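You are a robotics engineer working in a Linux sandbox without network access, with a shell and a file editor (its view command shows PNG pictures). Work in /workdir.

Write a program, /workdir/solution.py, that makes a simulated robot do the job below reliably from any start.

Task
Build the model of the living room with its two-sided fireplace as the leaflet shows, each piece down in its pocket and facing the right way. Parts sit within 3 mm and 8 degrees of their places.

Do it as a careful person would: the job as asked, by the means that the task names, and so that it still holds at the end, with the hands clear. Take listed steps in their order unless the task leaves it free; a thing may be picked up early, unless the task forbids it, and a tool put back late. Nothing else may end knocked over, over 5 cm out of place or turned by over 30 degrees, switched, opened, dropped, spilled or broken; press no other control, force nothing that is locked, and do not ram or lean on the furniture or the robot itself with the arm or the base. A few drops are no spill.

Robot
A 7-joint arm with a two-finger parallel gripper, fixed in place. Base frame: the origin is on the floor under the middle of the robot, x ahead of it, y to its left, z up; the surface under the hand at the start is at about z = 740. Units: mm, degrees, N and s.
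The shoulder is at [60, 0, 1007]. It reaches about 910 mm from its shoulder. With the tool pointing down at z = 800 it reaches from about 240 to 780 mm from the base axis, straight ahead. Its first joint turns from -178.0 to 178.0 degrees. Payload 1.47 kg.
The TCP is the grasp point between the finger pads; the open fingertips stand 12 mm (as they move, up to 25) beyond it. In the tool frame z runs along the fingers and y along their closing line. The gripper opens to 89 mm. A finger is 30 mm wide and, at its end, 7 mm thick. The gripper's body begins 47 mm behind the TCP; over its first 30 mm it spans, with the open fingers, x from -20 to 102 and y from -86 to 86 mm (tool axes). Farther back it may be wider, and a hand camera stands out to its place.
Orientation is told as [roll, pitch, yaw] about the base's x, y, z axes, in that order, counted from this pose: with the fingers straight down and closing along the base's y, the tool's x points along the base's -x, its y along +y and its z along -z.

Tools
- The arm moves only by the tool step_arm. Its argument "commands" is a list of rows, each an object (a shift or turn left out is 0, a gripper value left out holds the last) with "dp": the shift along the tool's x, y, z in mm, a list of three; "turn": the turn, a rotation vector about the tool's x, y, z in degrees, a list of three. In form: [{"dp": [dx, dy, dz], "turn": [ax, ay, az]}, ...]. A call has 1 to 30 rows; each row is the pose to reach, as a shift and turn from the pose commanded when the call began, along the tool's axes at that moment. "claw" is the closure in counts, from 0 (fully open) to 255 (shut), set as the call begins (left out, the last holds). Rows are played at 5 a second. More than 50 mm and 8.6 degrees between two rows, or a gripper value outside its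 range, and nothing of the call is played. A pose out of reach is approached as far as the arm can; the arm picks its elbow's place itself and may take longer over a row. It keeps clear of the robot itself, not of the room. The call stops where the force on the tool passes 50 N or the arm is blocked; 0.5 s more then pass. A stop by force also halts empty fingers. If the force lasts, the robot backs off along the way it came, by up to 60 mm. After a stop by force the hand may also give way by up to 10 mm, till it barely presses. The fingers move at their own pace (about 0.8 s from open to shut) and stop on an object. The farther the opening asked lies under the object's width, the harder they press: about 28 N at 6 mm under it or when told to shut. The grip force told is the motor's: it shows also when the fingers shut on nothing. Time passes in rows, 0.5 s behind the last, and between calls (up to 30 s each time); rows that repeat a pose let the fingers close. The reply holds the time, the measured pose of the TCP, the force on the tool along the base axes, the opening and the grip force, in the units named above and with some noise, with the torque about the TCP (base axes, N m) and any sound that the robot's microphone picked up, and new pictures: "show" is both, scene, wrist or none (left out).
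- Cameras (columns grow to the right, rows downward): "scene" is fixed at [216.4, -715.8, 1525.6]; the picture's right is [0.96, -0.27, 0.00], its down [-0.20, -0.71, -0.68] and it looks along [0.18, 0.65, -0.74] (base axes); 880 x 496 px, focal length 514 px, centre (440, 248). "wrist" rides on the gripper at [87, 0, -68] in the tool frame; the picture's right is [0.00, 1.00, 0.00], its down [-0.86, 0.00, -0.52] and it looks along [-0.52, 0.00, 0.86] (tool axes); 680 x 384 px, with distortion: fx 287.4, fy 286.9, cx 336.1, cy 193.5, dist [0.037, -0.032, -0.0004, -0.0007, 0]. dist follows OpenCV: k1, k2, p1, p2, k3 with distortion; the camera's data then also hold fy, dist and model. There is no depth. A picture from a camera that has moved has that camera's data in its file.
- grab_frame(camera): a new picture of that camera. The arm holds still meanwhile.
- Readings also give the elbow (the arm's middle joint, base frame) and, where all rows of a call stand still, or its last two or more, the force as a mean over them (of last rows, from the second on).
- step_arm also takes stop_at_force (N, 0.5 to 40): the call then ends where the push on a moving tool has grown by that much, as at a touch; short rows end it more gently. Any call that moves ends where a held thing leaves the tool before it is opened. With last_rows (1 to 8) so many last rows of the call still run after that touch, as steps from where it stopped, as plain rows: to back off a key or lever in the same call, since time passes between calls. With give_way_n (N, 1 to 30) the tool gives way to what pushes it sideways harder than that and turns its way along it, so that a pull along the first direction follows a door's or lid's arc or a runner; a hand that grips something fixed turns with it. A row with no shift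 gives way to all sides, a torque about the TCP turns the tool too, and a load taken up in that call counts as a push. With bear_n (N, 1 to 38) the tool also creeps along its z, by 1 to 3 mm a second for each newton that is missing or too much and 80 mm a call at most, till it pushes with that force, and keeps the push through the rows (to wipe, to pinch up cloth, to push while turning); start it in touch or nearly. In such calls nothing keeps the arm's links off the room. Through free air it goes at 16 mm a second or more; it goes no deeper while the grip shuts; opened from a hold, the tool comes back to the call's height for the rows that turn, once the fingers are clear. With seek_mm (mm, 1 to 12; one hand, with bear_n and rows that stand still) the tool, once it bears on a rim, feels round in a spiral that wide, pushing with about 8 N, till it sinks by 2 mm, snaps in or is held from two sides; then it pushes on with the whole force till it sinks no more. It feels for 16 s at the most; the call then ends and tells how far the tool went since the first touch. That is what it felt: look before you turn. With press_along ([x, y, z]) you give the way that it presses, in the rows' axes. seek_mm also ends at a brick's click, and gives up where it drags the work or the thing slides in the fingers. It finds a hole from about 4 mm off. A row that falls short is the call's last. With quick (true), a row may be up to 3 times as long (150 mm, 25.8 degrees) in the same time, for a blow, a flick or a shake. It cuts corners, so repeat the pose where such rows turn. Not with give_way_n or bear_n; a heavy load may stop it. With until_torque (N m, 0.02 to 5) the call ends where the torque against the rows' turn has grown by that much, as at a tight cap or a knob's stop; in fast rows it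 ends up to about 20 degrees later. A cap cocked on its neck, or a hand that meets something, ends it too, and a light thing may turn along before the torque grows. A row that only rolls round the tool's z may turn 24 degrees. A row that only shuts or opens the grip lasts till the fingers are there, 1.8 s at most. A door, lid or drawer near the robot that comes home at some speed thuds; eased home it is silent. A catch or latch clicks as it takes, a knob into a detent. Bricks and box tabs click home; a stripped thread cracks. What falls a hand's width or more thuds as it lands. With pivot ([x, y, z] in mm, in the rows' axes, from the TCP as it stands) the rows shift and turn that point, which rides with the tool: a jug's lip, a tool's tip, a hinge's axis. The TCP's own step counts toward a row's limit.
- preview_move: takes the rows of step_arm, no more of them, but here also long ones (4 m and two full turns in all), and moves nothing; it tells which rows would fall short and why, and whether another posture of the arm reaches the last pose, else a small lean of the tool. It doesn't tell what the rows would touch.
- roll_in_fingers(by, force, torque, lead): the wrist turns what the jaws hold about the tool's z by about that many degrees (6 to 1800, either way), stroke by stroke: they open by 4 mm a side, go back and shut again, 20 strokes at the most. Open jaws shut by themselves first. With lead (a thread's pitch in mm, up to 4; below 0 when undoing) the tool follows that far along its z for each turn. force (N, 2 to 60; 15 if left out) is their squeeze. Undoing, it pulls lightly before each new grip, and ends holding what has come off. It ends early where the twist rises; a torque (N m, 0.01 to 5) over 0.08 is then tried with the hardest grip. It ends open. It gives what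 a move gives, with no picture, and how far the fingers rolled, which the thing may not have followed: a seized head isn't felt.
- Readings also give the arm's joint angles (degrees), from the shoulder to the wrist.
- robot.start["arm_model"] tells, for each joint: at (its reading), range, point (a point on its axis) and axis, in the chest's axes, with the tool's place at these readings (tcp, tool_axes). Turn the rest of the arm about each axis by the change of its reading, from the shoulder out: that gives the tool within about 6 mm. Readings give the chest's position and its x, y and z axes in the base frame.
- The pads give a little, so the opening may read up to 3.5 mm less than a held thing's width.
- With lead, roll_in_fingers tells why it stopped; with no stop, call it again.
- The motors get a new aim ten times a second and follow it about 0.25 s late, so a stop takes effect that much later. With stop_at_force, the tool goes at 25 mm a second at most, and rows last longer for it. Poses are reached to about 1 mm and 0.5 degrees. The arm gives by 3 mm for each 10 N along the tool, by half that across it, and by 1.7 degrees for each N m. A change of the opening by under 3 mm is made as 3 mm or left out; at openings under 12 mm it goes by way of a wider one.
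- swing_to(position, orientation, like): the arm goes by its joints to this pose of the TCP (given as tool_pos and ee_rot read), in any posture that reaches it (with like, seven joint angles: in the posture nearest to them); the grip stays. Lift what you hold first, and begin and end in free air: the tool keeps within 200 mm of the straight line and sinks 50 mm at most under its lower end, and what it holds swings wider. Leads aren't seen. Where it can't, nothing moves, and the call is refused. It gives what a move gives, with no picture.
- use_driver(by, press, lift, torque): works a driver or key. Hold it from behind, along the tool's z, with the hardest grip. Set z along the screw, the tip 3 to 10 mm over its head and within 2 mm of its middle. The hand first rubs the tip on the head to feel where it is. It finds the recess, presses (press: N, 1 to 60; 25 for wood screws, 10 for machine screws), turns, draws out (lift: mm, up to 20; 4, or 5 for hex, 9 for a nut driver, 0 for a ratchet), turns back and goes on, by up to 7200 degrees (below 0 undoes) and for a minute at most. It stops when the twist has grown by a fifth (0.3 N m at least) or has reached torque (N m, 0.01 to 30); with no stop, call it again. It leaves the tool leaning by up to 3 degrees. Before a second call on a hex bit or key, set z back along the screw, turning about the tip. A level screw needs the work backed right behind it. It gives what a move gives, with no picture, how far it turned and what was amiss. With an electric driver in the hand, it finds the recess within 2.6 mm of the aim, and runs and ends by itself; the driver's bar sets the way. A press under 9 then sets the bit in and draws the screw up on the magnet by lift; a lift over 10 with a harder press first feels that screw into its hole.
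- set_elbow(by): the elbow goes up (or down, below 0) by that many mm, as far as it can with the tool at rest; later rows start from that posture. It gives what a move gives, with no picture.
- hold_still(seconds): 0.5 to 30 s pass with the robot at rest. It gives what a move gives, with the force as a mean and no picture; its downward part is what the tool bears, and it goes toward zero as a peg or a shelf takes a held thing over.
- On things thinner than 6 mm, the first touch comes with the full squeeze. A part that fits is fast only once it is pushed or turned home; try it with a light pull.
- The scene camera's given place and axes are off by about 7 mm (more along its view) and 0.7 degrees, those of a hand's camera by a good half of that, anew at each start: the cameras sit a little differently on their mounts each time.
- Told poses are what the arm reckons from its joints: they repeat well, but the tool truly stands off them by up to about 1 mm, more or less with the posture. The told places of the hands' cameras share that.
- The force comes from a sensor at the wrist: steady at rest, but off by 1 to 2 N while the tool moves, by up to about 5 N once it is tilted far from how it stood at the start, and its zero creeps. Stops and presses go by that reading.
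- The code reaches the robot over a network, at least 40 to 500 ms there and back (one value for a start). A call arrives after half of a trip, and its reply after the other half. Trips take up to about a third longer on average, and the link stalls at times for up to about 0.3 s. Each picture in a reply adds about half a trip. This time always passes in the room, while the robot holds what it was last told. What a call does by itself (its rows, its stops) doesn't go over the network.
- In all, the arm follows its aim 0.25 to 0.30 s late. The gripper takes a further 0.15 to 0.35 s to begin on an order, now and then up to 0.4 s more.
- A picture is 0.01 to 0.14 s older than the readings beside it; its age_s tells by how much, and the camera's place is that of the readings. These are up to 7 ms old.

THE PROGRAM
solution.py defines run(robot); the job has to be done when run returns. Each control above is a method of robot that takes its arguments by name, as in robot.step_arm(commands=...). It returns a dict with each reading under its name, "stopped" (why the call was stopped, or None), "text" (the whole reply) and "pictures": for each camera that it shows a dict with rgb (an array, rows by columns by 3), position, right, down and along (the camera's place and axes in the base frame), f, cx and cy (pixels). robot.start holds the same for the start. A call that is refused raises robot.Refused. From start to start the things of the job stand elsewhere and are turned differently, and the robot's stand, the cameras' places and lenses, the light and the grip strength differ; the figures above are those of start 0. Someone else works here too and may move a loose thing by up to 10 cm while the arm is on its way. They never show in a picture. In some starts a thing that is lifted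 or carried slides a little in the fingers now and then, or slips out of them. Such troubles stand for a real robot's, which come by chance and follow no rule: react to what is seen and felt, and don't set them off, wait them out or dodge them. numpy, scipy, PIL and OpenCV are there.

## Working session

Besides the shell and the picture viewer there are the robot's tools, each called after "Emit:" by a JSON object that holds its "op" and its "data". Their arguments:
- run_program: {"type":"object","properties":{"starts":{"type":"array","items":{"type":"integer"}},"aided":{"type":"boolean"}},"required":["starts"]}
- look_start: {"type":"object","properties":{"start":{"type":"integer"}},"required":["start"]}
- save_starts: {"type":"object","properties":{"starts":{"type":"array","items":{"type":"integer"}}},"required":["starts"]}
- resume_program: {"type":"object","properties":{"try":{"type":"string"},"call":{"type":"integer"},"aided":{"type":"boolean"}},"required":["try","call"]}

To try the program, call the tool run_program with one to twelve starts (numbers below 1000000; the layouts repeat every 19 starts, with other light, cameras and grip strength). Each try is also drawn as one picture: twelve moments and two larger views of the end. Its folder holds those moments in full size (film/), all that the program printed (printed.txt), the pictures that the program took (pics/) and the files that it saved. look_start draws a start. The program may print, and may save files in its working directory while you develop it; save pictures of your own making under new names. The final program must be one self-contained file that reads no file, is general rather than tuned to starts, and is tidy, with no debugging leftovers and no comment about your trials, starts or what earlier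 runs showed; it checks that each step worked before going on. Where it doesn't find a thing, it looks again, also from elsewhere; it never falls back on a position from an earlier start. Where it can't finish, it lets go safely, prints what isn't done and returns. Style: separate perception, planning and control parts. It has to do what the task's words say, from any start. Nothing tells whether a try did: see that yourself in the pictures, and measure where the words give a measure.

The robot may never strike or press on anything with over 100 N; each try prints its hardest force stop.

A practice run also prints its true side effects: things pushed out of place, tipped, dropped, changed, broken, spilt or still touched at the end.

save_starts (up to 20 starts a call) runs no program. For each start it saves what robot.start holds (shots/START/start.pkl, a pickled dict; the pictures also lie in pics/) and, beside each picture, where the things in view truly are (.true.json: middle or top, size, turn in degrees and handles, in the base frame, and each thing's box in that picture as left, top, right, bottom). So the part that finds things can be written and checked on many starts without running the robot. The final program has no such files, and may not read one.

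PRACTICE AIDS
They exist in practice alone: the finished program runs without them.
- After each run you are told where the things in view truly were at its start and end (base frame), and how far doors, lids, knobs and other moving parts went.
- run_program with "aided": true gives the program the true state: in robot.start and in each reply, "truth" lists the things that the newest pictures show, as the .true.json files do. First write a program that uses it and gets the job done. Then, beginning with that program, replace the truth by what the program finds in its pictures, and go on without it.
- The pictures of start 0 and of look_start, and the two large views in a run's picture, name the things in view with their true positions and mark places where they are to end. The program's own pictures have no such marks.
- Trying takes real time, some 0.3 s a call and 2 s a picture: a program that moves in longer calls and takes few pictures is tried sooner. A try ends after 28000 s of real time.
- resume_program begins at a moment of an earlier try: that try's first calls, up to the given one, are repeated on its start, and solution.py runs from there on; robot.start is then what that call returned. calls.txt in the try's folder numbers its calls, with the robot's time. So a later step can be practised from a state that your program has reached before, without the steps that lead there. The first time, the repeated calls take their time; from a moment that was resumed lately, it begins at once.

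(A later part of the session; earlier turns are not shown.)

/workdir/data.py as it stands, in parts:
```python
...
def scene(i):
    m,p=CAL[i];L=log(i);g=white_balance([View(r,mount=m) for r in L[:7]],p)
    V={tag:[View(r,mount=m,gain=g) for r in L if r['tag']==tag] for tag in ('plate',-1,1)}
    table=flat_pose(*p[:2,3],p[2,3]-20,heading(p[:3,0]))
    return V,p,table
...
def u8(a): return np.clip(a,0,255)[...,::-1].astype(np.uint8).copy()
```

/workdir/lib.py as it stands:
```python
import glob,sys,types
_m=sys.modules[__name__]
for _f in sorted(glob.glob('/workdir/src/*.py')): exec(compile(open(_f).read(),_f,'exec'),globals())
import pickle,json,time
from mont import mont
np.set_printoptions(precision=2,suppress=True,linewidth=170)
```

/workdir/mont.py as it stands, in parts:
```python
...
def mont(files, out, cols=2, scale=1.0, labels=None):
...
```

```bash
cd /workdir; cat src/c_robot.py src/d_vision.py
```

```text
# ======================================================================================
# The robot's body: hand outline and arm kinematics
# ======================================================================================

FULL_OPENING = 88.8
HAND_DOWN = np.diag([-1.0, 1.0, -1.0])


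def tool_pose(reading):
    return make_pose(reading["tool_pos"], Rotation.from_euler("xyz", reading["ee_rot"], degrees=True).as_matrix() @ HAND_DOWN)


def tip_length(opening):
    """How far the fingertips stand beyond the TCP; their links swing them forward as they close."""
    return np.sqrt(55.0 ** 2 - (opening / 2 - 8.9) ** 2) - 30.0


def finger_blocks(opening):
    """Both fingers and their links as boxes in the tool frame: rows of (low corner, high corner)."""
    # Half width, thickness from the pad's face outward, and the span back from the tip.
    sections = [(15.5, 0, 7, 0, 42), (11, 7, 12.5, 9, 42), (14, 0, 17, 38, 56), (14, -5, 12, 56, 75),
                (7, 17, 30, 47, 85), (7, 30, 44, 58, 90)]
    tip, blocks = tip_length(opening), []
    for (half, inner, outer, near, far), side in itertools.product(sections, (1, -1)):
        y = sorted(side * (opening / 2 + np.array([inner, outer])))
        blocks.append([(-half, y[0], tip - far), (half, y[1], tip - near)])
    return np.array(blocks)


BODY_BLOCKS = np.array([[(-30, -53, -90), (30, 53, -47)], [(-58, -53, -150), (38, 53, -80)],
                        [(72, -17, -100), (110, 17, -62)], [(30, -8, -135), (90, 8, -85)],
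                        [(-45, -55, -195), (45, 55, -150)]], float)


def hand_blocks(opening):
    return np.concatenate([finger_blocks(opening), BODY_BLOCKS])


def block_distances(blocks, points):
    """The distance of each point (rows) from each box (columns), below zero inside."""
    outside = np.maximum(blocks[:, 0] - points[:, None], points[:, None] - blocks[:, 1])
    return np.linalg.norm(np.maximum(outside, 0), axis=-1) + np.minimum(outside.max(-1), 0)


class Kinematics:
    """Forward and inverse kinematics, for many poses at a time."""

    def __init__(self, start):
        model, chest = start["arm_model"], np.array(start["chest position"])
        self.reference = np.array(model["at"])
        self.limits = np.array(model["range"]) + [6, -6]
        self.limits[3, 0] = 42  # short of the stretched elbow
        self.points, self.axes = np.array(model["point"]) + chest, unit(model["axis"])
        self.home = make_pose(np.array(model["tcp"]) + chest, tool_pose(start)[:3, :3])
        self.shoulder = self.points[1]

    def forward(self, joints):
        """The tool poses, and each joint's point and axis, for rows of joint angles."""
        chain, points, axes = np.tile(np.eye(4), (len(joints), 1, 1)), [], []
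        for point, axis, angle in zip(self.points, self.axes, np.radians(joints - self.reference).T):
            points.append(chain[:, :3, :3] @ point + chain[:, :3, 3])
            axes.append(chain[:, :3, :3] @ axis)
            cross = np.cross(np.eye(3), axis)
            link = np.tile(np.eye(4), (len(joints), 1, 1))
            link[:, :3, :3] += np.sin(angle)[:, None, None] * cross + (1 - np.cos(angle))[:, None, None] * cross @ cross
            link[:, :3, 3] = point - link[:, :3, :3] @ point
            chain = chain @ link
        return chain @ self.home, np.stack(points, 1), np.stack(axes, 1)

    def solve(self, poses):
        """Joint angles with the elbow up for the poses, and which of the poses they reach."""
        poses = np.array(poses)
        bearing = heading((poses[:, :3, 3] - self.shoulder).T)
        joints = np.tile([0.0, 15, 0, 95, 0, 65, 0], (len(poses), 1))
        joints[:, 0] = bearing
        joints[:, 6] = wrap(bearing - np.array([split_turn(pose[:3, :3])[0] for pose in poses]) + 180)
        for _ in range(22):
            reached, points, axes = self.forward(joints)
            error = np.c_[(poses - reached)[:, :3, 3] / 300,
                          np.radians(turn_vector(poses[:, :3, :3] @ reached[:, :3, :3].transpose(0, 2, 1)))]
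            jacobian = np.concatenate([np.cross(axes, reached[:, None, :3, 3] - points) / 300, axes], 2)
            jacobian[:, 2] = 0
            step = np.linalg.solve(jacobian @ jacobian.transpose(0, 2, 1) + 3e-4 * np.eye(7), jacobian @ error[..., None])
            step = np.degrees(step[..., 0])
            joints += step * np.minimum(1, 25 / np.maximum(np.abs(step).max(1, keepdims=True), 1e-9))
            joints[:, 6] = wrap(joints[:, 6])
            joints[:, :6] = np.clip(joints[:, :6], *self.limits[:6].T)
        return joints, (np.linalg.norm(error, axis=1) < 2e-3) & (np.abs(joints[:, 6]) < self.limits[6, 1])


def lean_of(rotation):
    """The shortest turn that takes the hand from straight down to where it points."""
    axis = np.cross(-UP, rotation[:, 2])
    return unit(axis) * angle_between(-UP, rotation[:, 2])


def split_turn(rotation):
    """The hand's orientation as a yaw about the vertical, followed by a lean."""
    lean = lean_of(rotation)
    return heading(-(turn(-lean) @ rotation)[:, 0]), lean


def hand_turn(yaw, lean=(0, 0, 0)):
    return turn(lean) @ turn(UP * yaw) @ HAND_DOWN


# ======================================================================================
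# Perception: pictures, edge fitting, the plate and the camera's mount
# ======================================================================================


@dataclass(eq=False)
class Body:
    """A shape at a pose."""

    shape: Shape
    pose: np.ndarray
    kind: str = ""

    @property
    def middle(self):
        return apply(self.pose, self.shape.middle)

    @property
    def points(self):
        return apply(self.pose, np.vstack([self.shape.skin.point, self.shape.edges.point]))

    def covers(self, points):
        """Which of the points lie over or under the body's bounding box."""
        return np.all(np.abs(apply(inverse(self.pose), points) - self.shape.middle)[..., :2] < self.shape.high[:2], -1)

    def overlaps(self, other):
        if np.linalg.norm(self.middle - other.middle) > self.shape.radius + other.shape.radius:
            return False
        inner = apply(inverse(other.pose) @ self.pose, self.shape.skin.point - 2 * self.shape.skin.normal)
        return np.mean(other.shape.material_at(inner) != AIR) > 0.04

    def hides(self, points, eye):
        local = inverse(self.pose)
        return self.shape.hides(apply(local, points), apply(local, eye))


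def told_camera(picture):
    left, _, right = np.linalg.svd(np.c_[picture["right"], picture["down"], picture["along"]])
    return make_pose(picture["position"], left @ right)


def sample(image, pixels, interpolation=cv2.INTER_LINEAR):
    """The image's values at an array of pixel places."""
    flat = np.asarray(pixels, np.float32).reshape(-1, 2)
    padded = np.resize(flat, (len(flat) // 512 + 1, 512, 2))
    values = cv2.remap(image, padded, None, interpolation, borderMode=cv2.BORDER_REPLICATE)
    return values.reshape(-1, *image.shape[2:])[:len(flat)].reshape(*pixels.shape[:-1], *image.shape[2:])


class View:
    """A picture with its camera; for the hand's camera also the hand as it stood."""

    def __init__(self, reading, camera="wrist", mount=np.eye(4), gain=1.0):
        picture = reading["pictures"][camera]
        self.image = cv2.GaussianBlur((picture["rgb"] * gain).astype(np.float32), (0, 0), 0.6)
        self.size = np.array(self.image.shape[1::-1])
        self.focal = np.array([picture["f"], picture.get("fy", picture["f"])])
        self.centre = np.array([picture["cx"], picture["cy"]])
        self.distortion = picture.get("dist", np.zeros(5))
        self.told = told_camera(picture)
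        self.pose = self.told @ mount
        self.tool = tool_pose(reading)
        self.fingers = finger_blocks(reading["gripper_width"]) if camera == "wrist" else None

    @property
    def eye(self):
        return self.pose[:3, 3]

    def project(self, points):
        """Pixel places; points behind or far beside the camera land outside the picture."""
        local = (points - self.eye) @ self.pose[:3, :3]
        depth = np.maximum(local[..., 2], 1e-3)
        x, y = np.clip(local[..., 0] / depth, -1.6, 1.6), np.clip(local[..., 1] / depth, -1.1, 1.1)
        k1, k2, p1, p2, k3 = self.distortion
        square = x * x + y * y
        scale = 1 + square * (k1 + square * (k2 + square * k3))
        return self.centre + self.focal * np.stack([x * scale + 2 * p1 * x * y + p2 * (square + 2 * x * x),
                                                    y * scale + 2 * p2 * x * y + p1 * (square + 2 * y * y)], -1)

    def scale_at(self, points):
        """Pixels to the millimetre."""
        return self.focal[0] / np.maximum((points - self.eye) @ self.pose[:3, 2], 1)

    def frames(self, pixels, border=3):
        return np.all((pixels > border) & (pixels < self.size - 1 - border), -1)

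    @cached_property
    def open_mask(self):
        """1 where the picture shows the room, 0 at the fingers and the border."""
        mask = np.zeros(self.image.shape[:2], np.uint8)
        mask[2:-2, 2:-2] = 1
        for block in [] if self.fingers is None else self.fingers[:6]:
            corners = self.project(apply(self.tool, lattice(*(block + [[-1.5], [1.5]]).T)))
            cv2.fillConvexPoly(mask, cv2.convexHull(corners.round().astype(np.int32)), 0)
        return mask

    def behind_fingers(self, points):
        local = inverse(self.tool)
        points, eye = apply(local, points)[:, None], apply(local, self.eye)
        rays = eye - points + 1e-9
        a, b = (self.fingers[:, 0] - 1.2 - points) / rays, (self.fingers[:, 1] + 1.2 - points) / rays
        return (np.maximum(np.minimum(a, b).max(-1), 0) < np.minimum(np.maximum(a, b).min(-1), 1)).any(1)

    def shows(self, points, others=()):
        """Which points are in the picture and hidden neither by the fingers nor by the other bodies."""
        pixels = self.project(points)
        shown = self.frames(pixels)
        doubtful = shown & (sample(self.open_mask, pixels, cv2.INTER_NEAREST) == 0)
        if doubtful.any() and self.fingers is not None:
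            shown[doubtful] = ~self.behind_fingers(points[doubtful])
        if shown.any():
            middle = points[shown].mean(0)
            ray, extent = unit(self.eye - middle), np.linalg.norm(points[shown] - middle, axis=1).max()
            for body in others:
                if np.linalg.norm(np.cross(body.middle - middle, ray)) < extent + body.shape.radius:
                    shown[shown] = ~body.hides(points[shown], self.eye)
        return shown


def visible_contours(view, shape, pose, others):
    """The shape's contours that the view shows, each weighted by how sharply it can be placed."""
    contours = shape.contours(apply(inverse(pose), view.eye))
    contours = contours.where(view.shows(apply(pose, contours.point + 0.3 * contours.outward), others))
    points = apply(pose, contours.point)
    across = unit(np.cross(contours.along @ pose[:3, :3].T, points - view.eye))
    face_widths = np.abs(dot(contours.spans @ pose[:3, :3].T, across[:, None])) * view.scale_at(points)[:, None]
    crowding = np.clip(np.where(contours.facing, face_widths, np.inf).min(1) / 4.5, 0.3, 1) ** 2
    two_coloured = contours.materials[:, 0] != contours.materials[:, 1]
    weight = np.select([contours.rim, two_coloured, contours.bend > 0], [1.0, 0.5, 0.4], 0.1)
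    shadowed = points[:, 2] < apply(pose, shape.edges.point)[:, 2].min() + 1
    foreshortening = np.linalg.norm(np.cross(contours.along @ pose[:3, :3].T, unit(points - view.eye)), axis=1)
    contours["weight"] = weight * crowding * np.where(shadowed, 0.3, 1) * foreshortening
    return contours


def find_edges(view, contours, pose, reach):
    """For each contour point the nearby edge in the picture, as a plane that the point should lie in."""
    points, along = apply(pose, contours.point), contours.along @ pose[:3, :3].T
    pixels = view.project(points)
    tangent = unit(view.project(points + 0.5 * along) - pixels)
    normal = tangent[:, ::-1] * [-1, 1]
    places = np.arange(-reach - 1, reach + 1.1, 0.5)
    line = pixels[:, None] + places[:, None] * normal[:, None]
    profile = sum(sample(view.image, line + side * tangent[:, None], cv2.INTER_CUBIC) for side in (-1.2, 0, 1.2)) / 3
    change = profile[:, 2:] - profile[:, :-2]
    slope = np.sqrt((change ** 2).mean(-1) + 3 * change.var(-1))
    before, here, after, places = slope[:, :-2], slope[:, 1:-1], slope[:, 2:], places[2:-2]
    merit = ((here >= before) & (here > after)) * here * np.exp(-0.5 * (places / (0.6 * reach)) ** 2)
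    best = np.arange(len(points)), merit.argmax(1)
    offset = places[best[1]] + 0.25 * np.clip((before - after)[best] / ((before - 2 * here + after)[best] - 1e-6), -2, 2)
    strength = np.clip((here[best] - 1.5) / 7, 0, 1) * (merit[best] > 0)
    gradient = np.stack([dot(view.project(points + 0.5 * axis) - pixels, normal) * 2 for axis in np.eye(3)], 1)
    return Samples(point=contours.point, gradient=gradient, level=dot(gradient, points) + offset, offset=offset,
                   strength=strength, expected=contours.weight, weight=contours.weight * strength)


def twist_rows(points, gradient, frame):
    """How the edge offsets change with a shift along and a turn about the frame's axes."""
    axes = frame[:3, :3]
    return np.c_[gradient @ axes, np.radians(np.cross(points - frame[:3, 3], gradient) @ axes)]


def moved_in(frame, twist, pose):
    return frame @ make_pose(twist[:3], turn(twist[3:])) @ inverse(frame) @ pose


def robust_weights(errors, scale):
    return 1 / (1 + (errors / scale) ** 2) ** 2


def fit_pose(shape, pose, views, others, freedom, reaches, frame=None):
    """The pose near the given one at which the shape's contours lie on the pictures' edges.

    freedom tells how far the pose may be off: along and about the axes of the frame, which by
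    default is level and lies in the shape's middle.
    """
    frame = make_pose(apply(pose, shape.middle)) if frame is None else frame
    prior, start, twist, contours = np.diag(1 / np.square(freedom, dtype=float)), pose, np.zeros(6), None
    for count, reach in enumerate(reaches):
        if count % 2 == 0:
            contours = [(view, visible_contours(view, shape, pose, others)) for view in views]
        found = [find_edges(view, seen, pose, reach) for view, seen in contours if seen.count]
        if not found:
            break
        edges = Samples.joined(found)
        rows, step = twist_rows(apply(pose, edges.point), edges.gradient, shifted(frame, frame[:3, :3] @ twist[:3])), np.zeros(6)
        for scale in reach * np.array([1.5, 0.8, 0.5, 0.35]):
            weighted = rows.T * edges.weight * robust_weights(edges.offset - rows @ step, scale)
            step = np.linalg.solve(weighted @ rows + prior, weighted @ edges.offset - prior @ twist)
        twist += step
        pose = moved_in(frame, twist, start)
    return pose


def edge_support(shape, pose, views, others):
    """The share of the shape's contours that lie on edges, and how much contour there is to see."""
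    found, expected = 0.0, 1e-6
    for view in views:
        contours = visible_contours(view, shape, pose, others)
        if contours.count:
            edges = find_edges(view, contours, pose, 2.5)
            found += edges.weight @ np.exp(-0.5 * (edges.offset / 0.9) ** 2)
            expected += edges.expected.sum()
    return found / expected, expected


def search_plate(views, centre, extent, yaws, cell):
    """The plate's pose within the extent round the centre, by its pattern of light wood and dark pockets."""
    half = round(240 / cell)
    axis = cell * np.arange(-round(extent / cell) - half, round(extent / cell) + half + 1)
    ground = lattice(axis, axis, [0]) + centre
    wood, votes = np.zeros(len(ground)), np.zeros(len(ground))
    for view in views:
        pixels = view.project(ground)
        shown = sample(view.open_mask, pixels, cv2.INTER_NEAREST)
        red, _, blue = sample(view.image, pixels).T
        wood += shown * np.clip(((red - blue) / (red + 60) - 0.2) * 12, -1, 1)
        votes += shown
    wood = (wood / np.maximum(votes, 1)).reshape(len(axis), -1).astype(np.float32)
    patch = lattice(*[cell * np.arange(-half, half + 1)] * 2, [-1])
    outside = (np.abs(patch[:, :2]) - PLATE_SIZE[:2] / 2).max(1)
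    top = PLATE.material_at(patch) == WOOD
    pockets, surround = ~top & (outside < 0), (outside > 0) & (outside < 20)
    pattern = (top / top.sum() - 0.7 * pockets / pockets.sum() - 0.3 * surround / surround.sum()) / 2
    pattern = pattern.reshape(2 * half + 1, -1).astype(np.float32)
    found = []
    for yaw in yaws:
        turned = cv2.warpAffine(pattern, cv2.getRotationMatrix2D((half, half), float(yaw), 1), pattern.shape)
        _, score, _, (column, row) = cv2.minMaxLoc(cv2.matchTemplate(wood, turned, cv2.TM_CCORR))
        found.append((score, centre[0] + axis[row + half], centre[1] + axis[column + half], yaw))
    score, x, y, yaw = max(found)
    return flat_pose(x, y, centre[2], yaw), score


def white_balance(views, plate):
    """The gains that give the bare plate its usual colour."""
    skin = PLATE.skin
    points = apply(plate, skin.point[(skin.normal[:, 2] > 0.9) & (skin.material == WOOD)][::7])
    return PAINTS[WOOD][0] / np.median([np.median(sample(v.image, v.project(points[v.shows(points)])), 0) for v in views], 0)


def calibrate(views, plate):
    """The camera's true place on its mount and the plate's pose, from views of the bare plate."""
    measured = []
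    for view in views:
        near = heading(plate[:3, 0]) + np.arange(-6, 6.1, 1.5)
        pose, _ = search_plate([view], plate[:3, 3], 50, near, 2.5)
        pose = fit_pose(PLATE, pose, [view], [], [20, 20, 20, 2, 2, 3], (12, 9, 6, 4, 3, 2))
        if edge_support(PLATE, pose, [view], [])[0] > 0.45:
            edges = find_edges(view, visible_contours(view, PLATE, pose, []), pose, 2)
            edges.update(level=edges.level - edges.gradient @ view.eye, gradient=edges.gradient @ view.pose[:3, :3])
            measured.append((view, edges))
    if len(measured) < 4:
        return None
    mount, prior = np.eye(4), np.diag(np.r_[np.full(6, 1e-3), 1e-4, 1e-4, 1e-3, 1, 1, 1e-3])
    for scale in (30, 10, 4, 2, 1, 1, 0.7, 0.7):
        rows, errors = [], []
        for view, edges in measured:
            camera, points = view.told @ mount, apply(plate, edges.point)
            gradient = edges.gradient @ camera[:3, :3].T
            rows.append(np.c_[-twist_rows(points, gradient, camera), twist_rows(points, gradient, make_pose(plate[:3, 3]))])
            errors.append(edges.level - dot(gradient, points - camera[:3, 3]))
        rows, errors = np.vstack(rows), np.concatenate(errors)
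        weighted = rows.T * np.concatenate([edges.weight for _, edges in measured]) * robust_weights(errors, scale)
        step = np.linalg.solve(weighted @ rows + prior, weighted @ errors)
        mount, plate = mount @ nudged(np.eye(4), step[:6]), nudged(plate, step[6:])
    return mount, plate
```

```bash
cd /workdir; cat src/e_finding.py src/f_planning.py
```

```text
# ======================================================================================
# Perception: finding the trays and the pieces
# ======================================================================================

CELL, LAYER = 2.5, 3.0


def colour_codes(colours):
    return (np.clip(colours, 0, 255).astype(np.int32) >> 2) @ np.array([4096, 64, 1], np.int32)


@cache
def likeness(material, darkest):
    """For each colour code, how well it passes for the material: in shade, in full light or with a sheen."""
    colours, best = lattice(*[np.arange(2, 256, 4)] * 3), np.inf
    sheens = (0, 12, 24) if material in (RED, LEAF, GREEN, BRASS, NAVY, SHADE) else (0, 8)
    for paint, sheen in itertools.product(np.array(PAINTS[material], float), sheens):
        shade = np.clip((colours - sheen) @ paint / (paint @ paint), darkest, 1.15)
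        error = np.linalg.norm(colours - sheen - shade[:, None] * paint, axis=1)
        best = np.minimum(best, error / (4 + 0.035 * shade * paint.max()))
    return robust_weights(best, 2.0).astype(np.float32)


def colour_support(shape, pose, views, others):
    """How well the colours seen on the shape's faces fit their materials."""
    skin, scores, weights = shape.skin, [0.0], [1e-6]
    points, normals = apply(pose, skin.point), skin.normal @ pose[:3, :3].T
    for view in views:
        facing = dot(normals, unit(view.eye - points))
        seen = facing > 0.25
        seen[seen] = view.shows(points[seen] + 0.3 * normals[seen], [Body(shape, pose), *others])
        codes = colour_codes(sample(view.image, view.project(points[seen])))
        for material in set(skin.material[seen]):
            these = skin.material[seen] == material
            scores.extend(likeness(material, 0.42)[codes[these]])
            weights.extend((facing * skin.area)[seen][these])
    return np.average(scores, weights=weights)


@cache
def top_view(shape, rest):
    """The resting shape from above: places and materials of its top, of its surroundings, and its level edges."""
    pose = shape.rests[rest]
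    eye, step = apply(inverse(pose), 5000 * UP), np.clip(shape.radius / 7, 3.5, 6)
    skin = shape.skin.where(shape.skin.normal @ pose[2, :3] > 0.5)
    skin = skin.where(~shape.hides(skin.point + 0.3 * skin.normal, eye))
    top = Samples(point=apply(pose, skin.point), material=skin.material)
    edges = shape.contours(eye)
    edges = edges.where((np.abs(edges.along @ pose[2, :3]) < 0.5) & (edges.bend > -10))
    outward = unit(edges.outward @ pose[:3, :3].T * [1, 1, 0])
    edges = Samples(point=apply(pose, edges.point), angle=heading((edges.along @ pose[:3, :3].T).T),
                    outward=outward, material=edges.materials.max(1))
    beside = Samples(point=edges.point + 5 * edges.outward, material=edges.material)
    beside = beside.where(cKDTree(top.point[:, :2]).query(beside.point[:, :2])[0] > 4.5)
    return [part.where(thinned(part.point, size * step)) for part, size in ((top, 1.2), (beside, 1.5), (edges, 1))]


class Evidence:
    """The colours and level edges on which several views agree, in layers above a patch of ground."""

    def __init__(self, views, frame, half_size, ground):
        self.frame, self.border = frame, round(60 / CELL)
        axes = [CELL * np.arange(-n - self.border, n + self.border + 1) for n in np.round(np.divide(half_size, CELL))]
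        self.ground = apply(frame, lattice(*axes, [0])).reshape(len(axes[0]), len(axes[1]), 3)
        self.ground[..., 2] = ground(self.ground)
        self.views = [(view, cv2.GaussianBlur(view.image, (0, 0), 0.5 * CELL * view.scale_at(frame[:3, 3]).clip(0.5, 2)))
                      for view in views]
        self.layer, self.colour = cache(self.layer), cache(self.colour)

    def layer(self, level):
        """Each view's colour codes and share of the vote, and the edges' doubled angles as two parts."""
        codes, shares, edges = [], [], []
        for view, image in self.views:
            pixels = view.project(self.ground + UP * level * LAYER)
            colours = sample(image, pixels)
            shades = np.log(colours + 15)
            shades = 3 * shades - 2 * shades.mean(-1, keepdims=True)
            dx, dy = (cv2.Sobel(shades, -1, *order, scale=0.125) for order in ((0, 1), (1, 0)))
            xx, yy, xy = dot(dx, dx), dot(dy, dy), dot(dx, dy)
            edges.append(np.array([yy - xx, -2 * xy]) / (xx + yy + 0.006))
            codes.append(colour_codes(colours))
            shares.append(cv2.erode(sample(view.open_mask, pixels, cv2.INTER_NEAREST), np.ones((3, 3))))
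        shares = np.array(shares, np.float32) / np.maximum(np.sum(shares, 0), min(2.5, len(shares))).astype(np.float32)
        return np.array(codes), shares, (shares[:, None] * edges).sum(0)

    def colour(self, material, level):
        codes, shares, _ = self.layer(level)
        return (likeness(material, 0.6)[codes] * shares).sum(0)

    def scores(self, shape, rest, yaw):
        """For each place on the patch, how well the shape, resting there so turned, explains the views."""
        size = np.array(self.ground.shape[:2]) - 2 * self.border
        top, beside, edges = top_view(shape, rest)

        def windows(part):
            cells = np.rint(part.point @ turn(UP * yaw).T / [CELL, CELL, LAYER]).astype(int)
            corners = np.clip(cells[:, :2] + self.border, 0, 2 * self.border)
            return [(level, np.s_[..., i:i + size[0], j:j + size[1]]) for (i, j), level in zip(corners, cells[:, 2])]

        inside, outside = (sum(self.colour(material, level)[window] for material, (level, window)
                               in zip(part.material, windows(part))) / max(part.count, 1) for part in (top, beside))
        doubled = direction_parts(2 * (edges.angle + yaw))
        outline = sum(np.tensordot(parts, self.layer(level)[2][window], 1)
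                      for parts, (level, window) in zip(doubled, windows(edges))) / edges.count
        return (np.maximum(outline, 0) + 0.5 * np.maximum(inside - outside, 0)) * (0.25 + inside)

    def guesses(self, shape, rests, count):
        """The most promising poses of the shape, as (score, pose), the best first."""
        options = []
        for rest in rests:
            period = 360 if rest else 360 / shape.folds if shape.folds else 1
            width = np.linalg.norm(top_view(shape, rest)[2].point[:, :2], axis=1).max()
            for yaw in spread(0, period, np.degrees(4.5 / width)):
                scores = self.scores(shape, rest, yaw)
                peaks = np.flatnonzero(scores == cv2.dilate(scores, np.ones((9, 9))))
                for peak in peaks[np.argsort(-scores.flat[peaks])[:3]]:
                    place = self.ground[tuple(np.add(np.unravel_index(peak, scores.shape), self.border))]
                    options.append((scores.flat[peak], flat_pose(*place, yaw + heading(self.frame[:3, 0])) @ shape.rests[rest]))
        chosen = []
        for score, pose in sorted(options, key=lambda option: -option[0]):
            if len(chosen) < count and not any(alike(shape, pose, other, 12, 35) for _, other in chosen):
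                chosen.append((score, pose))
        return chosen


def direction_parts(angles):
    return np.c_[np.cos(np.radians(angles)), np.sin(np.radians(angles))].astype(np.float32)


def nearest_twin(shape, pose, other):
    """Of the poses in which the shape looks just as in this one, the nearest to the other."""
    between = pose[:3, :3].T @ other[:3, :3]
    spin = heading([between[0, 0] + between[1, 1], between[1, 0] - between[0, 1]])
    return pose @ flat_pose(0, 0, 0, spin - (wrap(spin, 360 / shape.folds) if shape.folds else 0))


def alike(shape, pose, other, distance, angle):
    turned = twist_between(nearest_twin(shape, pose, other), other)[3:]
    apart = apply(pose, shape.middle) - apply(other, shape.middle)
    return np.linalg.norm(apart) < distance and np.linalg.norm(turned) < angle


def settle(shape, pose, views, others, ground, reaches):
    """The shape's pose by the views: flat on its ground if they allow that, else as they show it."""
    free = fit_pose(shape, pose, views, others, [5, 5, 3, 3, 3, 6], reaches)
    rest = max(shape.rests, key=lambda rest: rest[2, :3] @ free[2, :3])
    middle, between = apply(free, shape.middle), free[:3, :3] @ rest[:3, :3].T
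    yaw = heading([between[0, 0] + between[1, 1], between[1, 0] - between[0, 1]])
    flat = flat_pose(*middle[:2], ground(middle), yaw) @ rest
    gaps = (apply(flat, shape.edges.point) - apply(free, shape.edges.point))
    if np.abs(gaps).max() > 5:
        return free
    flat = fit_pose(shape, flat, views, others, [2, 2, 0.4, 0.01, 0.01, 3], (2, 2))
    supports = [edge_support(shape, option, views, others)[0] for option in (flat, free)]
    return flat if supports[0] > supports[1] - 0.04 else free


def credit(body, views, others):
    """From 0 to 1, how well the views bear the body out."""
    support, amount = edge_support(body.shape, body.pose, views, others)
    return support * min(1, amount / 15) * colour_support(body.shape, body.pose, views, others)


def recognise(evidence, views, kinds, known, ground, lying):
    """Pieces of the listed kinds that stand, or else lie, on the evidence's patch."""
    guesses = []
    for kind in sorted(set(kinds)):
        shape = SHAPES[kind]
        rests = range(len(shape.rests)) if lying else [0]
        for score, pose in evidence.guesses(shape, rests, 3 + 2 * kinds.count(kind) + 3 * lying):
            guesses.append((score, Body(shape, pose, kind)))
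    guesses = [(score, body) for score, body in guesses if score > 0.14 and not any(map(body.overlaps, known))]
    rated = []
    for score, body in guesses:
        if not any(better > 1.7 * score and body.overlaps(rival) for better, rival in guesses):
            body = Body(body.shape, fit_pose(body.shape, body.pose, views, known, [5, 5, 3, 3, 3, 6], (5, 4, 3, 2)), body.kind)
            rated.append((credit(body, views, known), body))
    found, kinds = [], list(kinds)
    for score, body in sorted(rated, key=lambda item: -item[0]):
        if score > 0.2 and body.kind in kinds and not any(map(body.overlaps, known + found)):
            body.pose = settle(body.shape, body.pose, views, known + found, ground, (3, 2, 2))
            body.score = (score, credit(body, views, known + found), [round(s,2) for s,b in rated if b is not body and b.overlaps(body) and not (b.kind==body.kind and alike(b.shape,b.pose,body.pose,3,10))])
            if credit(body, views, known + found) > 0.3:
                found.append(body)
                kinds.remove(body.kind)
    return found


def find_tray(views, table, side):
    """The tray on one side of the plate, by the wood of its rim; None if there is none."""
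    frame = table @ flat_pose(side * 320, 0, 0)
    ground = apply(frame, lattice(*[CELL * np.arange(-130, 131)] * 2, [TRAY.high[2]]))
    wood = np.mean([likeness(WOOD, 0.6)[colour_codes(sample(v.image, v.project(ground)))] for v in views], 0).reshape(261, -1)
    wood = np.maximum(cv2.morphologyEx(wood, cv2.MORPH_TOPHAT, np.ones((7, 7))), 0)
    rim = (TRAY.material_at(lattice(*[CELL * np.arange(-85, 86)] * 2, [8])) == WOOD).reshape(171, -1).astype(np.float32)
    found = []
    for yaw in np.arange(-30, 30.1, 1):
        turned = cv2.warpAffine(rim / rim.sum(), cv2.getRotationMatrix2D((85, 85), yaw, 1), rim.shape)
        _, score, _, (column, row) = cv2.minMaxLoc(cv2.matchTemplate(wood, turned, cv2.TM_CCORR))
        found.append((score, CELL * (row - 45), CELL * (column - 45), yaw))
    score, x, y, yaw = max(found)
    pose = fit_pose(TRAY, frame @ flat_pose(x, y, 0, yaw), views, [], [5, 5, 0.01, 0.01, 0.01, 1], (3, 2, 2))
    return Body(TRAY, pose, "tray") if score > 0.2 else None


# ======================================================================================
# Planning: what is in the way, where to look from, and how to get there
# ======================================================================================

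MAP_LOW, MAP_SIZE = np.array([-720, -380]), np.array([1440, 800])
MAX_LEAN = 58.0
FINGER_GAP = 5.0


def block_skin(block, step):
    """Points on those faces of a part of the hand that can look downward."""
    points = lattice(*[np.linspace(low, high, int(np.ceil((high - low) / step)) + 1) for low, high in block.T])
    return points[np.isclose(points[:, 0], block[0, 0]) | np.isclose(points, block[1])[:, [0, 2]].any(1)]


@cache
def hand_points(opening):
    """The hand's outline in the tool frame; the fingertips also as they stand once they have closed on a piece."""
    fingers, closed = finger_blocks(opening), finger_blocks(max(opening - 2 * FINGER_GAP - 2, 0))
    fingers[:4, 1, 2] += closed[0, 1, 2] - fingers[0, 1, 2]
    return np.vstack([block_skin(block, 6) for block in fingers[:4]]
                     + [block_skin(block, 13) for block in (*fingers[4:], *BODY_BLOCKS)])


def apply_all(poses, points):
    return points @ poses[:, :3, :3].transpose(0, 2, 1) + poses[:, None, :3, 3]


class Terrain:
    """The height of whatever stands on the table, on a millimetre map; what clears it can also be lifted."""

    def __init__(self, frame, bodies):
        self.local = inverse(frame)
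        x, y = np.meshgrid(*[low + np.arange(size) for low, size in zip(MAP_LOW, MAP_SIZE)], indexing="ij", sparse=True)
        behind = y - BACK_OF_WORKPLACE
        self.heights = np.maximum(behind * np.where(behind > 185, 10, 1.75), 135 * ((behind > 0) & (np.abs(x) > 250)))
        self.heights = (self.heights + frame[2, 3]).astype(np.float32)
        self.add(bodies)

    def add(self, bodies):
        for body in bodies:
            points = body.points
            np.maximum.at(self.heights, self.cells(points), points[:, 2])
        self.heights = cv2.morphologyEx(self.heights, cv2.MORPH_CLOSE, np.ones((5, 5)))
        self.widened = {}

    def plus(self, body):
        terrain = copy.copy(self)
        terrain.heights = self.heights.copy()
        terrain.add([body])
        return terrain

    def cells(self, points):
        cells = np.clip(np.rint(apply(self.local, points)[..., :2] - MAP_LOW).astype(int), 0, MAP_SIZE - 1)
        return cells[..., 0], cells[..., 1]

    def heights_within(self, margin):
        """The map of the greatest height within the margin of each place."""
        if margin not in self.widened:
            kind = cv2.MORPH_ELLIPSE if margin < 10 else cv2.MORPH_RECT
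            self.widened[margin] = cv2.dilate(self.heights, cv2.getStructuringElement(kind, (2 * margin + 1,) * 2))
        return self.widened[margin]

    def headroom(self, poses, points, *margins):
        """For each margin and pose, how far the points that ride with the pose stay above the terrain."""
        placed = apply_all(poses, points)
        cells = self.cells(placed)
        return np.array([(placed[..., 2] - self.heights_within(margin)[cells]).min(1) for margin in margins])


def glide(start, goal, about=0.0, step=40.0):
    """Poses on the straight way to the goal, short enough for rows; the hand yaws by roughly the given angle."""
    (yaw, lean), (end_yaw, end_lean) = split_turn(start[:3, :3]), split_turn(goal[:3, :3])
    spin, shift = about + wrap(end_yaw - yaw - about), goal[:3, 3] - start[:3, 3]
    count = int(max(np.linalg.norm(shift) / step, (abs(spin) + 1.1 * np.linalg.norm(end_lean - lean)) / 7.8)) + 1
    return [make_pose(start[:3, 3] + share * shift, hand_turn(yaw + share * spin, lean + share * (end_lean - lean)))
            for share in np.arange(1, count + 1) / count]


def at_height(pose, height):
    return shifted(pose, UP * (height - pose[2, 3]))


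class Navigator:
    """Finds reachable, free hand poses and the ways between them."""

    def __init__(self, kinematics, hub):
        self.kinematics, self.hub = kinematics, hub

    def sweep(self, start, goal):
        """The straight way on which the wrist turns within its range."""
        first, last = self.kinematics.solve([start, goal])[0]
        return glide(start, goal, (last[0] - first[0]) - (last[6] - first[6]))

    def reaches(self, path):
        joints, reached = self.kinematics.solve(path)
        return reached.all() and np.all(np.abs(np.diff(joints, axis=0)) < 35)

    def route(self, terrain, start, goal, points):
        """Up, across as low as is safe, and down: directly if the arm can, else by way of the hub."""
        yaw, end_yaw = split_turn(start[:3, :3])[0], split_turn(goal[:3, :3])[0]
        stops = [[]] + [[make_pose(self.hub, hand_turn(angle))] for angle in (yaw, end_yaw, heading(self.hub) + 180)]
        options = []
        for via in stops:
            corners = [start] + [at_height(pose, max(start[2, 3], goal[2, 3])) for pose in via] + [goal]
            across = np.array([start] + [pose for a, b in zip(corners, corners[1:]) for pose in self.sweep(a, b)])
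            fine = np.array([pose for a, b in zip(across, across[1:]) for pose in glide(a, b, step=18)])
            room = terrain.headroom(fine, points, 16)[0] - 14
            height = (fine[:, 2, 3] - room).max() if room.min() < 0 else 0
            across[:, 2, 3] = np.maximum(across[:, 2, 3], height)
            path = glide(start, across[0]) + list(across) + [across[-1]] + glide(across[-1], goal)
            if self.reaches(path):
                options.append((height + 60 * len(via), len(options), path))
                if height < self.hub[2]:
                    break
        return min(options)[2] if options else None

    def viewpoint(self, terrain, camera, target, eye, preferred_yaw=None):
        """The hand pose, leaning as little as it can, that puts the camera at the eye, facing the target."""
        along = unit(target - eye)
        right = unit(np.cross(along, direction(45) + UP))
        poses = np.array([make_pose(eye, np.c_[right, np.cross(along, right), along] @ turn(UP * roll)) @ inverse(camera)
                          for roll in range(0, 360, 12)])
        cost = angle_between(poses[:, :3, 2], -UP)
        joints, usable = self.kinematics.solve(poses)
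        usable &= (cost < MAX_LEAN) & (np.abs(joints[:, 6]) < 160)
        usable &= terrain.headroom(poses, hand_points(FULL_OPENING), 16)[0] > 16
        if preferred_yaw is not None:
            cost += 0.1 * np.abs(wrap(heading(-poses[:, :3, 0].T) - preferred_yaw))
        return poses[np.where(usable, cost, np.inf).argmin()] if usable.any() else None

    def tour(self, terrain, camera, target, stations, start):
        """Viewpoints on the target for rows of (bearing, angle from the vertical, distance), in a handy order."""
        poses = []
        for bearing, slant, distance in stations:
            for swerve, share in ((0, 1), (20, 1), (-20, 1), (0, 0.6), (45, 0.8), (-45, 0.8)):
                angle = np.radians(slant * share)
                eye = target + distance * (np.sin(angle) * direction(bearing + swerve) + np.cos(angle) * UP)
                pose = self.viewpoint(terrain, camera, target, eye, bearing + 180)
                if pose is not None:
                    poses.append(pose)
                    break
        wrist = self.kinematics.solve([start] + poses)[0][:, 6]
        return [poses[i] for i in np.argsort(wrist[1:] * -np.sign(wrist[0]))]
```

```bash
cd /workdir; cat src/g_grasping.py src/h_control.py dev/survey.py data.py det.py t.py mont.py
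```

```text
# ======================================================================================
# Planning: how to hold a piece, and by which moves to bring it to its place
# ======================================================================================

PAD_WIDTH, PAD_LENGTH, JAW_DEPTH = 30, 41, 54


def thickness_maps(shape, axes):
    """The shape's two outer faces along the middle one of the axes, on a millimetre grid round its middle."""
    half = np.abs(axes.T) @ (shape.high - shape.middle)
    grids = [np.arange(-np.ceil(h) - 1, np.ceil(h) + 1, step) + step / 2 for h, step in zip(half, (1, 0.5, 1))]
    solid = (shape.material_at(shape.middle + lattice(*grids) @ axes.T) != AIR).reshape([len(g) for g in grids])
    faces = [np.where(solid, side * grids[1][:, None] + 0.25, -999).max(1) for side in (1, -1)]
    return np.stack(faces, -1).astype(np.float32), np.array([grids[0][0], grids[2][0]])


def pad_fits(shape, axes, faces, corner, swing):
    """The places of the pads on the faces, with the hand swung so far about its closing line."""
    hand = axes @ turn([0, swing, 0])
    mass, extent = (shape.centre_of_mass - shape.middle) @ hand, (shape.edges.point - shape.middle) @ hand
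    across = mass[0] + np.arange(-45, 46) + 0.5
    along = np.arange(extent[:, 2].min() - JAW_DEPTH + 3, extent[:, 2].max()) + 0.5
    pixels = (lattice(across, [0], along) @ turn([0, swing, 0]).T)[:, [0, 2]] - corner
    maps = sample(faces, pixels[:, ::-1].reshape(len(across), len(along), 2), cv2.INTER_NEAREST)
    x, z = np.meshgrid(np.arange(PAD_WIDTH) - (PAD_WIDTH - 1) / 2, np.arange(-PAD_LENGTH, 0) + 0.5, indexing="ij")
    for first, last in itertools.product(range(0, 61, 6), range(JAW_DEPTH, len(along) + 1, 2)):
        jaws = maps[first:first + PAD_WIDTH, :last]
        outer = jaws.max((0, 1))
        touch = (jaws[:, -PAD_LENGTH:] > outer - 0.9).all(-1)
        if not 3 < outer.sum() < FULL_OPENING - 2 * FINGER_GAP or touch.sum() < 25 or jaws[:, :-JAW_DEPTH].max(initial=-999) > -999:
            continue
        contact = np.c_[x[touch], z[touch]]
        spreads = np.sqrt(np.maximum(np.linalg.eigvalsh(np.cov(contact.T)), 0.01))
        tip = np.array([across[first] + (PAD_WIDTH - 1) / 2, (outer[0] - outer[1]) / 2, along[last - 1] + 0.5])
        lever = (tip + np.insert(contact.mean(0), 1, 0) - mass) * [1, 0.7, 0.3]
        cost = (10 / np.linalg.norm(spreads) + 3 / spreads[0] + np.linalg.norm(lever) / 10
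                + (contact[:, 0].mean() / 7) ** 2 + (6 / contact[:, 1].min()) ** 2 + (contact[:, 1].mean() / 30) ** 2)
        if cost < 7:
            yield cost, outer.sum(), make_pose(shape.middle + hand @ (tip - UP * tip_length(outer.sum())), hand)


@cache
def grasps(shape):
    """Ways to hold the shape: the tool's pose in its axes, the width held, and a cost for a weak hold."""
    found = []
    for shift in (0, 1, 2) if shape.folds else (0,):
        axes = np.roll(np.eye(3), shift, 0)
        faces, corner = thickness_maps(shape, axes)
        for swing in range(0, 360, 15):
            fits = sorted(pad_fits(shape, axes, faces, corner, swing), key=lambda fit: fit[0])
            kept = thinned(np.array([pose[:3, 3] @ pose[:3, :3] for *_, pose in fits]).reshape(-1, 3), [6, 6, 4])
            for cost, width, pose in [fits[i] for i in sorted(kept)[:36]]:
                found += [(pose @ flat_pose(0, 0, 0, flip), width, cost) for flip in (0, 180)]
    return Samples(zip(("pose", "width", "cost"), map(np.array, zip(*found))))


def twins(shape, pose):
    """The poses in which the shape looks the same; for a round one, some of them."""
    if shape.folds:
        return [pose @ flat_pose(0, 0, 0, 360 / shape.folds * i) for i in range(shape.folds)]
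    level = heading(pose[2, :2]) if abs(pose[2, 2]) < 0.9 else -heading(pose[:3, 0])
    return [pose @ flat_pose(0, 0, 0, level + spin) for spin in range(0, 360, 20)]


def opening_for(width):
    return min(round(width + 2 * FINGER_GAP), FULL_OPENING)


@dataclass
class Transfer:
    """One move of a piece: the tool's pose in its axes, the width held, and its poses before and after."""

    grasp: np.ndarray
    width: float
    source: np.ndarray
    target: np.ndarray
    cost: float


class GraspPlanner:
    """Chooses the grasps that bring one piece to a pose, setting it down in between if need be."""

    def __init__(self, kinematics, camera, terrain, shape):
        self.kinematics, self.camera, self.terrain, self.shape = kinematics, camera, terrain, shape

    def hand_costs(self, pose, tools, widths):
        """What speaks against the hand standing at each of the poses, round the piece at its pose."""
        costs, own = np.full(len(tools), np.inf), self.terrain.plus(Body(self.shape, pose))
        for width in np.unique(widths):
            points = hand_points(opening_for(width))
            for rows in np.array_split(np.flatnonzero(widths == width), np.sum(widths == width) // 200 + 1):
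                room = self.terrain.headroom(tools[rows], points, 2, 4, 7, 12)
                free = own.headroom(tools[rows], points, 2)[0] > 2
                costs[rows] = np.where(free, [2, 0.8, 0.3] @ (room[1:] < 2) + 1.5 * np.exp((2 - room[0].clip(2)) / 2), np.inf)
        free = np.flatnonzero(np.isfinite(costs))
        if len(free):
            joints, reached = self.kinematics.solve(tools[free])
            reached &= self.kinematics.solve(tools[free] + shifted(np.zeros((4, 4)), 110 * UP) * (np.arange(4) < 3)[:, None])[1]
            wrist, eyes = np.abs(joints[:, 6]), (tools[free] @ self.camera)[:, :3, 3]
            sights = eyes[:, None] + (apply(pose, self.shape.middle) - eyes)[:, None] * np.linspace(0.1, 0.9, 17)[:, None]
            hidden = (sights[..., 2] < self.terrain.heights[self.terrain.cells(sights)]).any(1)
            costs[free] += np.where(reached & (wrist < 162), 0, np.inf) + (wrist / 160) ** 6 + 2 * hidden
            costs[free] += (angle_between(tools[free, :3, 2], -UP) / 32) ** 2 + (42 / joints[:, 3]) ** 6
        return costs

    def rate(self, pose, wanted=True):
        """For each grasp, its least cost with the piece so placed, and the twin of the pose that gives it."""
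        options, poses = grasps(self.shape), np.array(twins(self.shape, pose))
        tools = poses[:, None] @ options.pose
        usable = (np.abs(tools[..., 2, 1]) < 0.2) & (angle_between(tools[..., :3, 2], -UP) < MAX_LEAN + 3) & wanted
        costs = np.full(usable.shape, np.inf)
        costs[usable] = self.hand_costs(pose, tools[usable], np.broadcast_to(options.width, usable.shape)[usable])
        return Samples(cost=costs.min(0), pose=poses[costs.argmin(0)])

    def link(self, source, target):
        options = grasps(self.shape)
        costs = options.cost + source.cost + target.cost
        best = costs.argmin()
        return Transfer(options.pose[best], options.width[best], source.pose[best], target.pose[best], costs[best])

    def plan(self, source, target, parking):
        """The cheapest chain of transfers from source to target; empty if there is none."""
        start, goal = self.rate(source), self.rate(target)
        chains = [[self.link(start, goal)]]
        if chains[0][0].cost > 13:
            for rests in (self.shape.rests[:1], self.shape.rests[1:]):
                stops = [self.rate(pose) for rest in rests for pose in parking(rest)]
                ...
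        return chains


# ======================================================================================
# Control
# ======================================================================================


class Arm:
    """Plays planned poses on the robot and keeps its latest reading."""

    def __init__(self, robot):
        self.robot, self.reading = robot, robot.start

    @property
    def pose(self):
        return tool_pose(self.reading)

    @property
    def opening(self):
        return self.reading["gripper_width"]

    def play(self, poses, **options):
        """One call of step_arm; True if nothing stopped it."""
        steps = inverse(self.pose) @ np.array(poses)
        rows = [{"dp": step[:3, 3].tolist(), "turn": turn_vector(step[:3, :3]).tolist()} for step in steps]
        self.reading = self.robot.step_arm(commands=rows, **options)
        return not self.reading["stopped"]

    def limber_up(self):
        """Turns the wrist away from its limit and raises the elbow, the posture that all plans assume."""
        spin = np.clip(self.reading["joint angles"][6], -75, 75)
        self.follow(glide(self.pose, nudged(self.pose, np.r_[0, 0, 0, spin * UP])))
        self.reading = self.robot.set_elbow(by=150)

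    def follow(self, path, look=False):
        """Along the path, in as many calls as it needs, with a picture at the end if wanted."""
        path = list(path) + [path[-1]] * (3 if look else 1)
        while path:
            turned = Rotation.from_matrix(np.array(path)[:30, :3, :3] @ self.pose[:3, :3].T).magnitude()
            count = int(np.argmax(np.r_[turned > np.radians(165), True]))
            count -= 4 * (0 < len(path) - count < 4)
            if not self.play(path[:count], show="wrist" if look and count == len(path) else "none"):
                return False
            path = path[count:]
        return True


import pickle,time
def run(robot):
    arm=Arm(robot); kin=Kinematics(robot.start); log=[]
    vs=[View(robot.start,'scene'),View(robot.start)]
    plate,sc=search_plate(vs,np.array([450,0,760.]),520,np.arange(0,360,4),5)
    plate,sc=search_plate(vs,plate[:3,3],30,heading(plate[:3,0])+np.arange(-4,4,.5),2.5)
    frame=shifted(plate,-20*UP)
    nav=Navigator(kin,apply(frame,[0,-80,240]))
    unknown=Body(Shape(Box(WOOD,1200,420,(0,85)),step=3.0),shifted(frame,0*UP))
    terrain=Terrain(frame,[unknown])
    camera=inverse(vs[1].tool)@vs[1].told
    pts=np.vstack([body_points(),finger_points(89)])
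    arm.limber_up();print(arm.reading['joint angles'],arm.reading['stopped'])
    def visit(target,stations,tag):
        yaw=heading(frame[:3,0])
        for p in nav.tour(terrain,camera,target,[(b+yaw,s,d) for b,s,d in stations],arm.pose):
            path=nav.route(terrain,arm.pose,p,pts)
            if path is None: print('no route',tag); continue
            ok=arm.follow(path,look=True); r=arm.reading
            err=twist_between(p,arm.pose)
            if not ok or np.abs(err).max()>1.5: print(tag,'ERR',r['stopped'],err.round(1),r['joint angles'])
            if ok:
                r=dict(r);r['tag']=tag;r['goal']=p;r['plate']=plate;r['rows']=len(path);log.append(r)
    visit(plate[:3,3],[(0,31,270),(90,31,270),(180,31,270),(270,31,270),(45,5,250),(225,5,250),(135,5,250)],'plate')
    for side in (-1,1):
        visit(apply(frame,[side*335,-10,25]),[(0,31,320),(60,31,320),(120,31,320),(180,31,320),(240,31,320),(300,31,320),(0,3,330)],side)
    print(len(log),'views; time',arm.reading['time_s'],'J3',[round(r['joint angles'][2]) for r in log])
    pickle.dump(log,open('log.pkl','wb'))
from lib import *
import os
def log(i): return pickle.load(open([f for f in glob.glob(f'/workdir/runs/00[789]_start{i}/log.pkl')][0],'rb'))
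def truth(i):
    T={}
    for c in ('scene','wrist'):
        for t in json.load(open(f'/workdir/shots/{i}/pics/000_{c}.true.json'))['things']: T[(t['name'],tuple(t['centre']))]=t
    return list(T.values())
CAL=pickle.load(open('/workdir/cal.pkl','rb')) if os.path.exists('/workdir/cal.pkl') else {}
def views(i):
    m,p=CAL[i];L=log(i)
    return {tag:[View(r,mount=m) for r in L if r['tag']==tag] for tag in ('plate',-1,1)},p
def crop(v,P,half=45,out=180,draw=None):
    c=v.project(np.array(P,float));s=out/(2*half*v.scale_at(np.array(P,float)))
    M=np.array([[s,0,out/2-s*c[0]],[0,s,out/2-s*c[1]]])
    im=np.clip(cv2.warpAffine(v.image,M,(out,out),flags=cv2.INTER_CUBIC),0,255)[:,:,::-1].astype(np.uint8).copy()
    for b,col in draw or []:
        cs=visible_contours(v,b.shape,b.pose,[])
        for q in v.project(apply(b.pose,cs.point))*s+M[:,2]:
            if 0<=q[0]<out-1 and 0<=q[1]<out-1: im[int(q[1]+.5),int(q[0]+.5)]=col
    return im
NAMES={'model hearth':'hearth','model log fire':'fire','model firebox':'firebox','model mantel':'mantel','model chimney':'chimney','model sofa corner':'corner','model sofa seat':'seat','model coffee table':'coffee table','model media unit':'media unit','model television':'television','model ottoman':'ottoman','model armchair':'armchair','model pedestal table':'pedestal','model vase':'vase','model window seat':'window','model floor lamp':'lamp','model potted plant':'plant'}
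def true_pose(t):
    n=NAMES[t['name']];return n,flat_pose(*t['centre'][:2],t['foot_top_z'][0],t['yaw']+180*(n in('seat','corner','armchair')))
def scene(i):
    m,p=CAL[i];L=log(i);g=white_balance([View(r,mount=m) for r in L[:7]],p)
    V={tag:[View(r,mount=m,gain=g) for r in L if r['tag']==tag] for tag in ('plate',-1,1)}
    table=flat_pose(*p[:2,3],p[2,3]-20,heading(p[:3,0]))
    return V,p,table
def found():
    R={}
    for f in ('d1.pkl','d2.pkl'): R.update(pickle.load(open('/workdir/'+f,'rb')))
    return R
def u8(a): return np.clip(a,0,255)[...,::-1].astype(np.uint8).copy()
from data import *
import sys
ALL=list(SHAPES)+['seat','armchair','ottoman'];R={}
for i in map(int,sys.argv[2:]):
    V,p,table=scene(i);T=[true_pose(t) for t in truth(i)];t=time.time()
    trays=[find_tray(V[side],table,side) for side in (-1,1)];plate=Body(PLATE,p)
    def ground(P): return table[2,3]+np.maximum(20*plate.covers(P),5*np.any([b.covers(P) for b in trays],0))
    Es={side:Evidence(V[side],table@flat_pose(side*360,-10,0),(185,205),ground) for side in (-1,1)}
    left=list(ALL);found=[]
    for lying in (False,True):
        for side in (-1,1):
            f=recognise(Es[side],V[side],left,found,ground,lying);found+=f
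            for b in f: left.remove(b.kind)
    out=[]
    for b in found:
        c=[twist_between(q,nearest_twin(b.shape,b.pose,q)) for n,q in T if n==b.kind];e=min(c,key=lambda e:np.linalg.norm(e[:3])) if c else np.zeros(6)
        tilt=angle_between(b.pose[:3,2],UP);bad=np.abs(e).max()>1.3 and np.abs(e[:3]).max()<50
        if bad or tilt>.2 or b.score[1]<.5 or max(b.score[2]+[0])>.8*b.score[0]: out.append(f"   {b.kind} {b.score[0]:.2f} {b.score[1]:.2f} riv {max(b.score[2]+[0])} tilt {tilt:.1f} {e.round(1) if bad else ''}")
    print(i,'missing',left,round(time.time()-t));print('\n'.join(out))
    R[i]=([(b.kind,b.pose) for b in found],[b.pose for b in trays])
pickle.dump(R,open(sys.argv[1],'wb'))
from data import *
for n,s in SHAPES.items():
    t=time.time();g=grasps(s);up=g.pose[:,2,2]<-.99;o=g.where(up);k=np.argsort(o.cost)
    print(n,g.count,up.sum(),round(time.time()-t,1))
    for w in np.unique(o.width):
        j=k[o.width[k]==w][0];print('     w',w,'cost',o.cost[j].round(2),'tip',apply(o.pose[j],[0,0,tip_length(w)]),'axis',o.pose[j][:3,1],(o.width==w).sum())
import sys, cv2, numpy as np
def mont(files, out, cols=2, scale=1.0, labels=None):
    ims=[cv2.imread(f) if isinstance(f,str) else f for f in files]
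    h=max(i.shape[0] for i in ims); w=max(i.shape[1] for i in ims)
    rows=(len(ims)+cols-1)//cols
    M=np.zeros((rows*h,cols*w,3),np.uint8)
    for k,i in enumerate(ims):
        i=i.copy()
        cv2.putText(i,str(labels[k] if labels else k),(3,16),0,0.55,(0,0,255),2)
        M[k//cols*h:k//cols*h+i.shape[0],k%cols*w:k%cols*w+i.shape[1]]=i
    if scale!=1: M=cv2.resize(M,None,fx=scale,fy=scale,interpolation=cv2.INTER_CUBIC if scale>1 else cv2.INTER_AREA)
    cv2.imwrite(out,M)
```

View /workdir/start0/pics/000_scene.png

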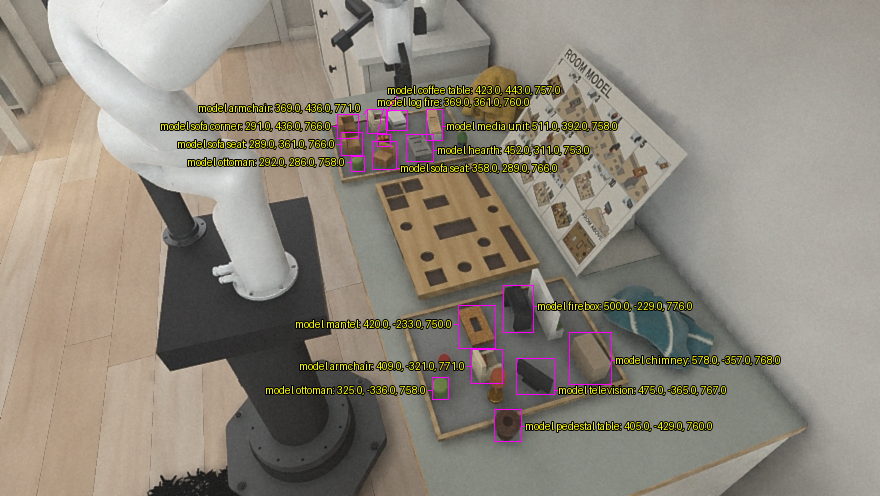

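```bash
cd /workdir; ls v runs runs/003* runs/004*| head -120; cat > t.py <<'E'
from data import *
V,p,table=scene(0)
mont([u8(V[-1][6].image),u8(V[1][6].image),u8(V[-1][1].image),u8(V[1][2].image)],'v/a.png',2,1.3)
E
python3 t.py
```

```text
runs:
002_start1
003_start0
004_start0
005_start0
006_start0
007_start3
007_start4
008_start0
008_start1
008_start10
008_start11
008_start12
008_start13
008_start2
008_start5
008_start6
008_start7
008_start8
008_start9
009_start14
009_start15
009_start16
009_start17
009_start18

runs/003_start0:
calls.txt
film
film.png
log.pkl
pics
printed.txt
solution.py

runs/004_start0:
calls.txt
film
film.png
log.pkl
pics
printed.txt
solution.py

v:
a.png
b.png
c.png
d.png
```

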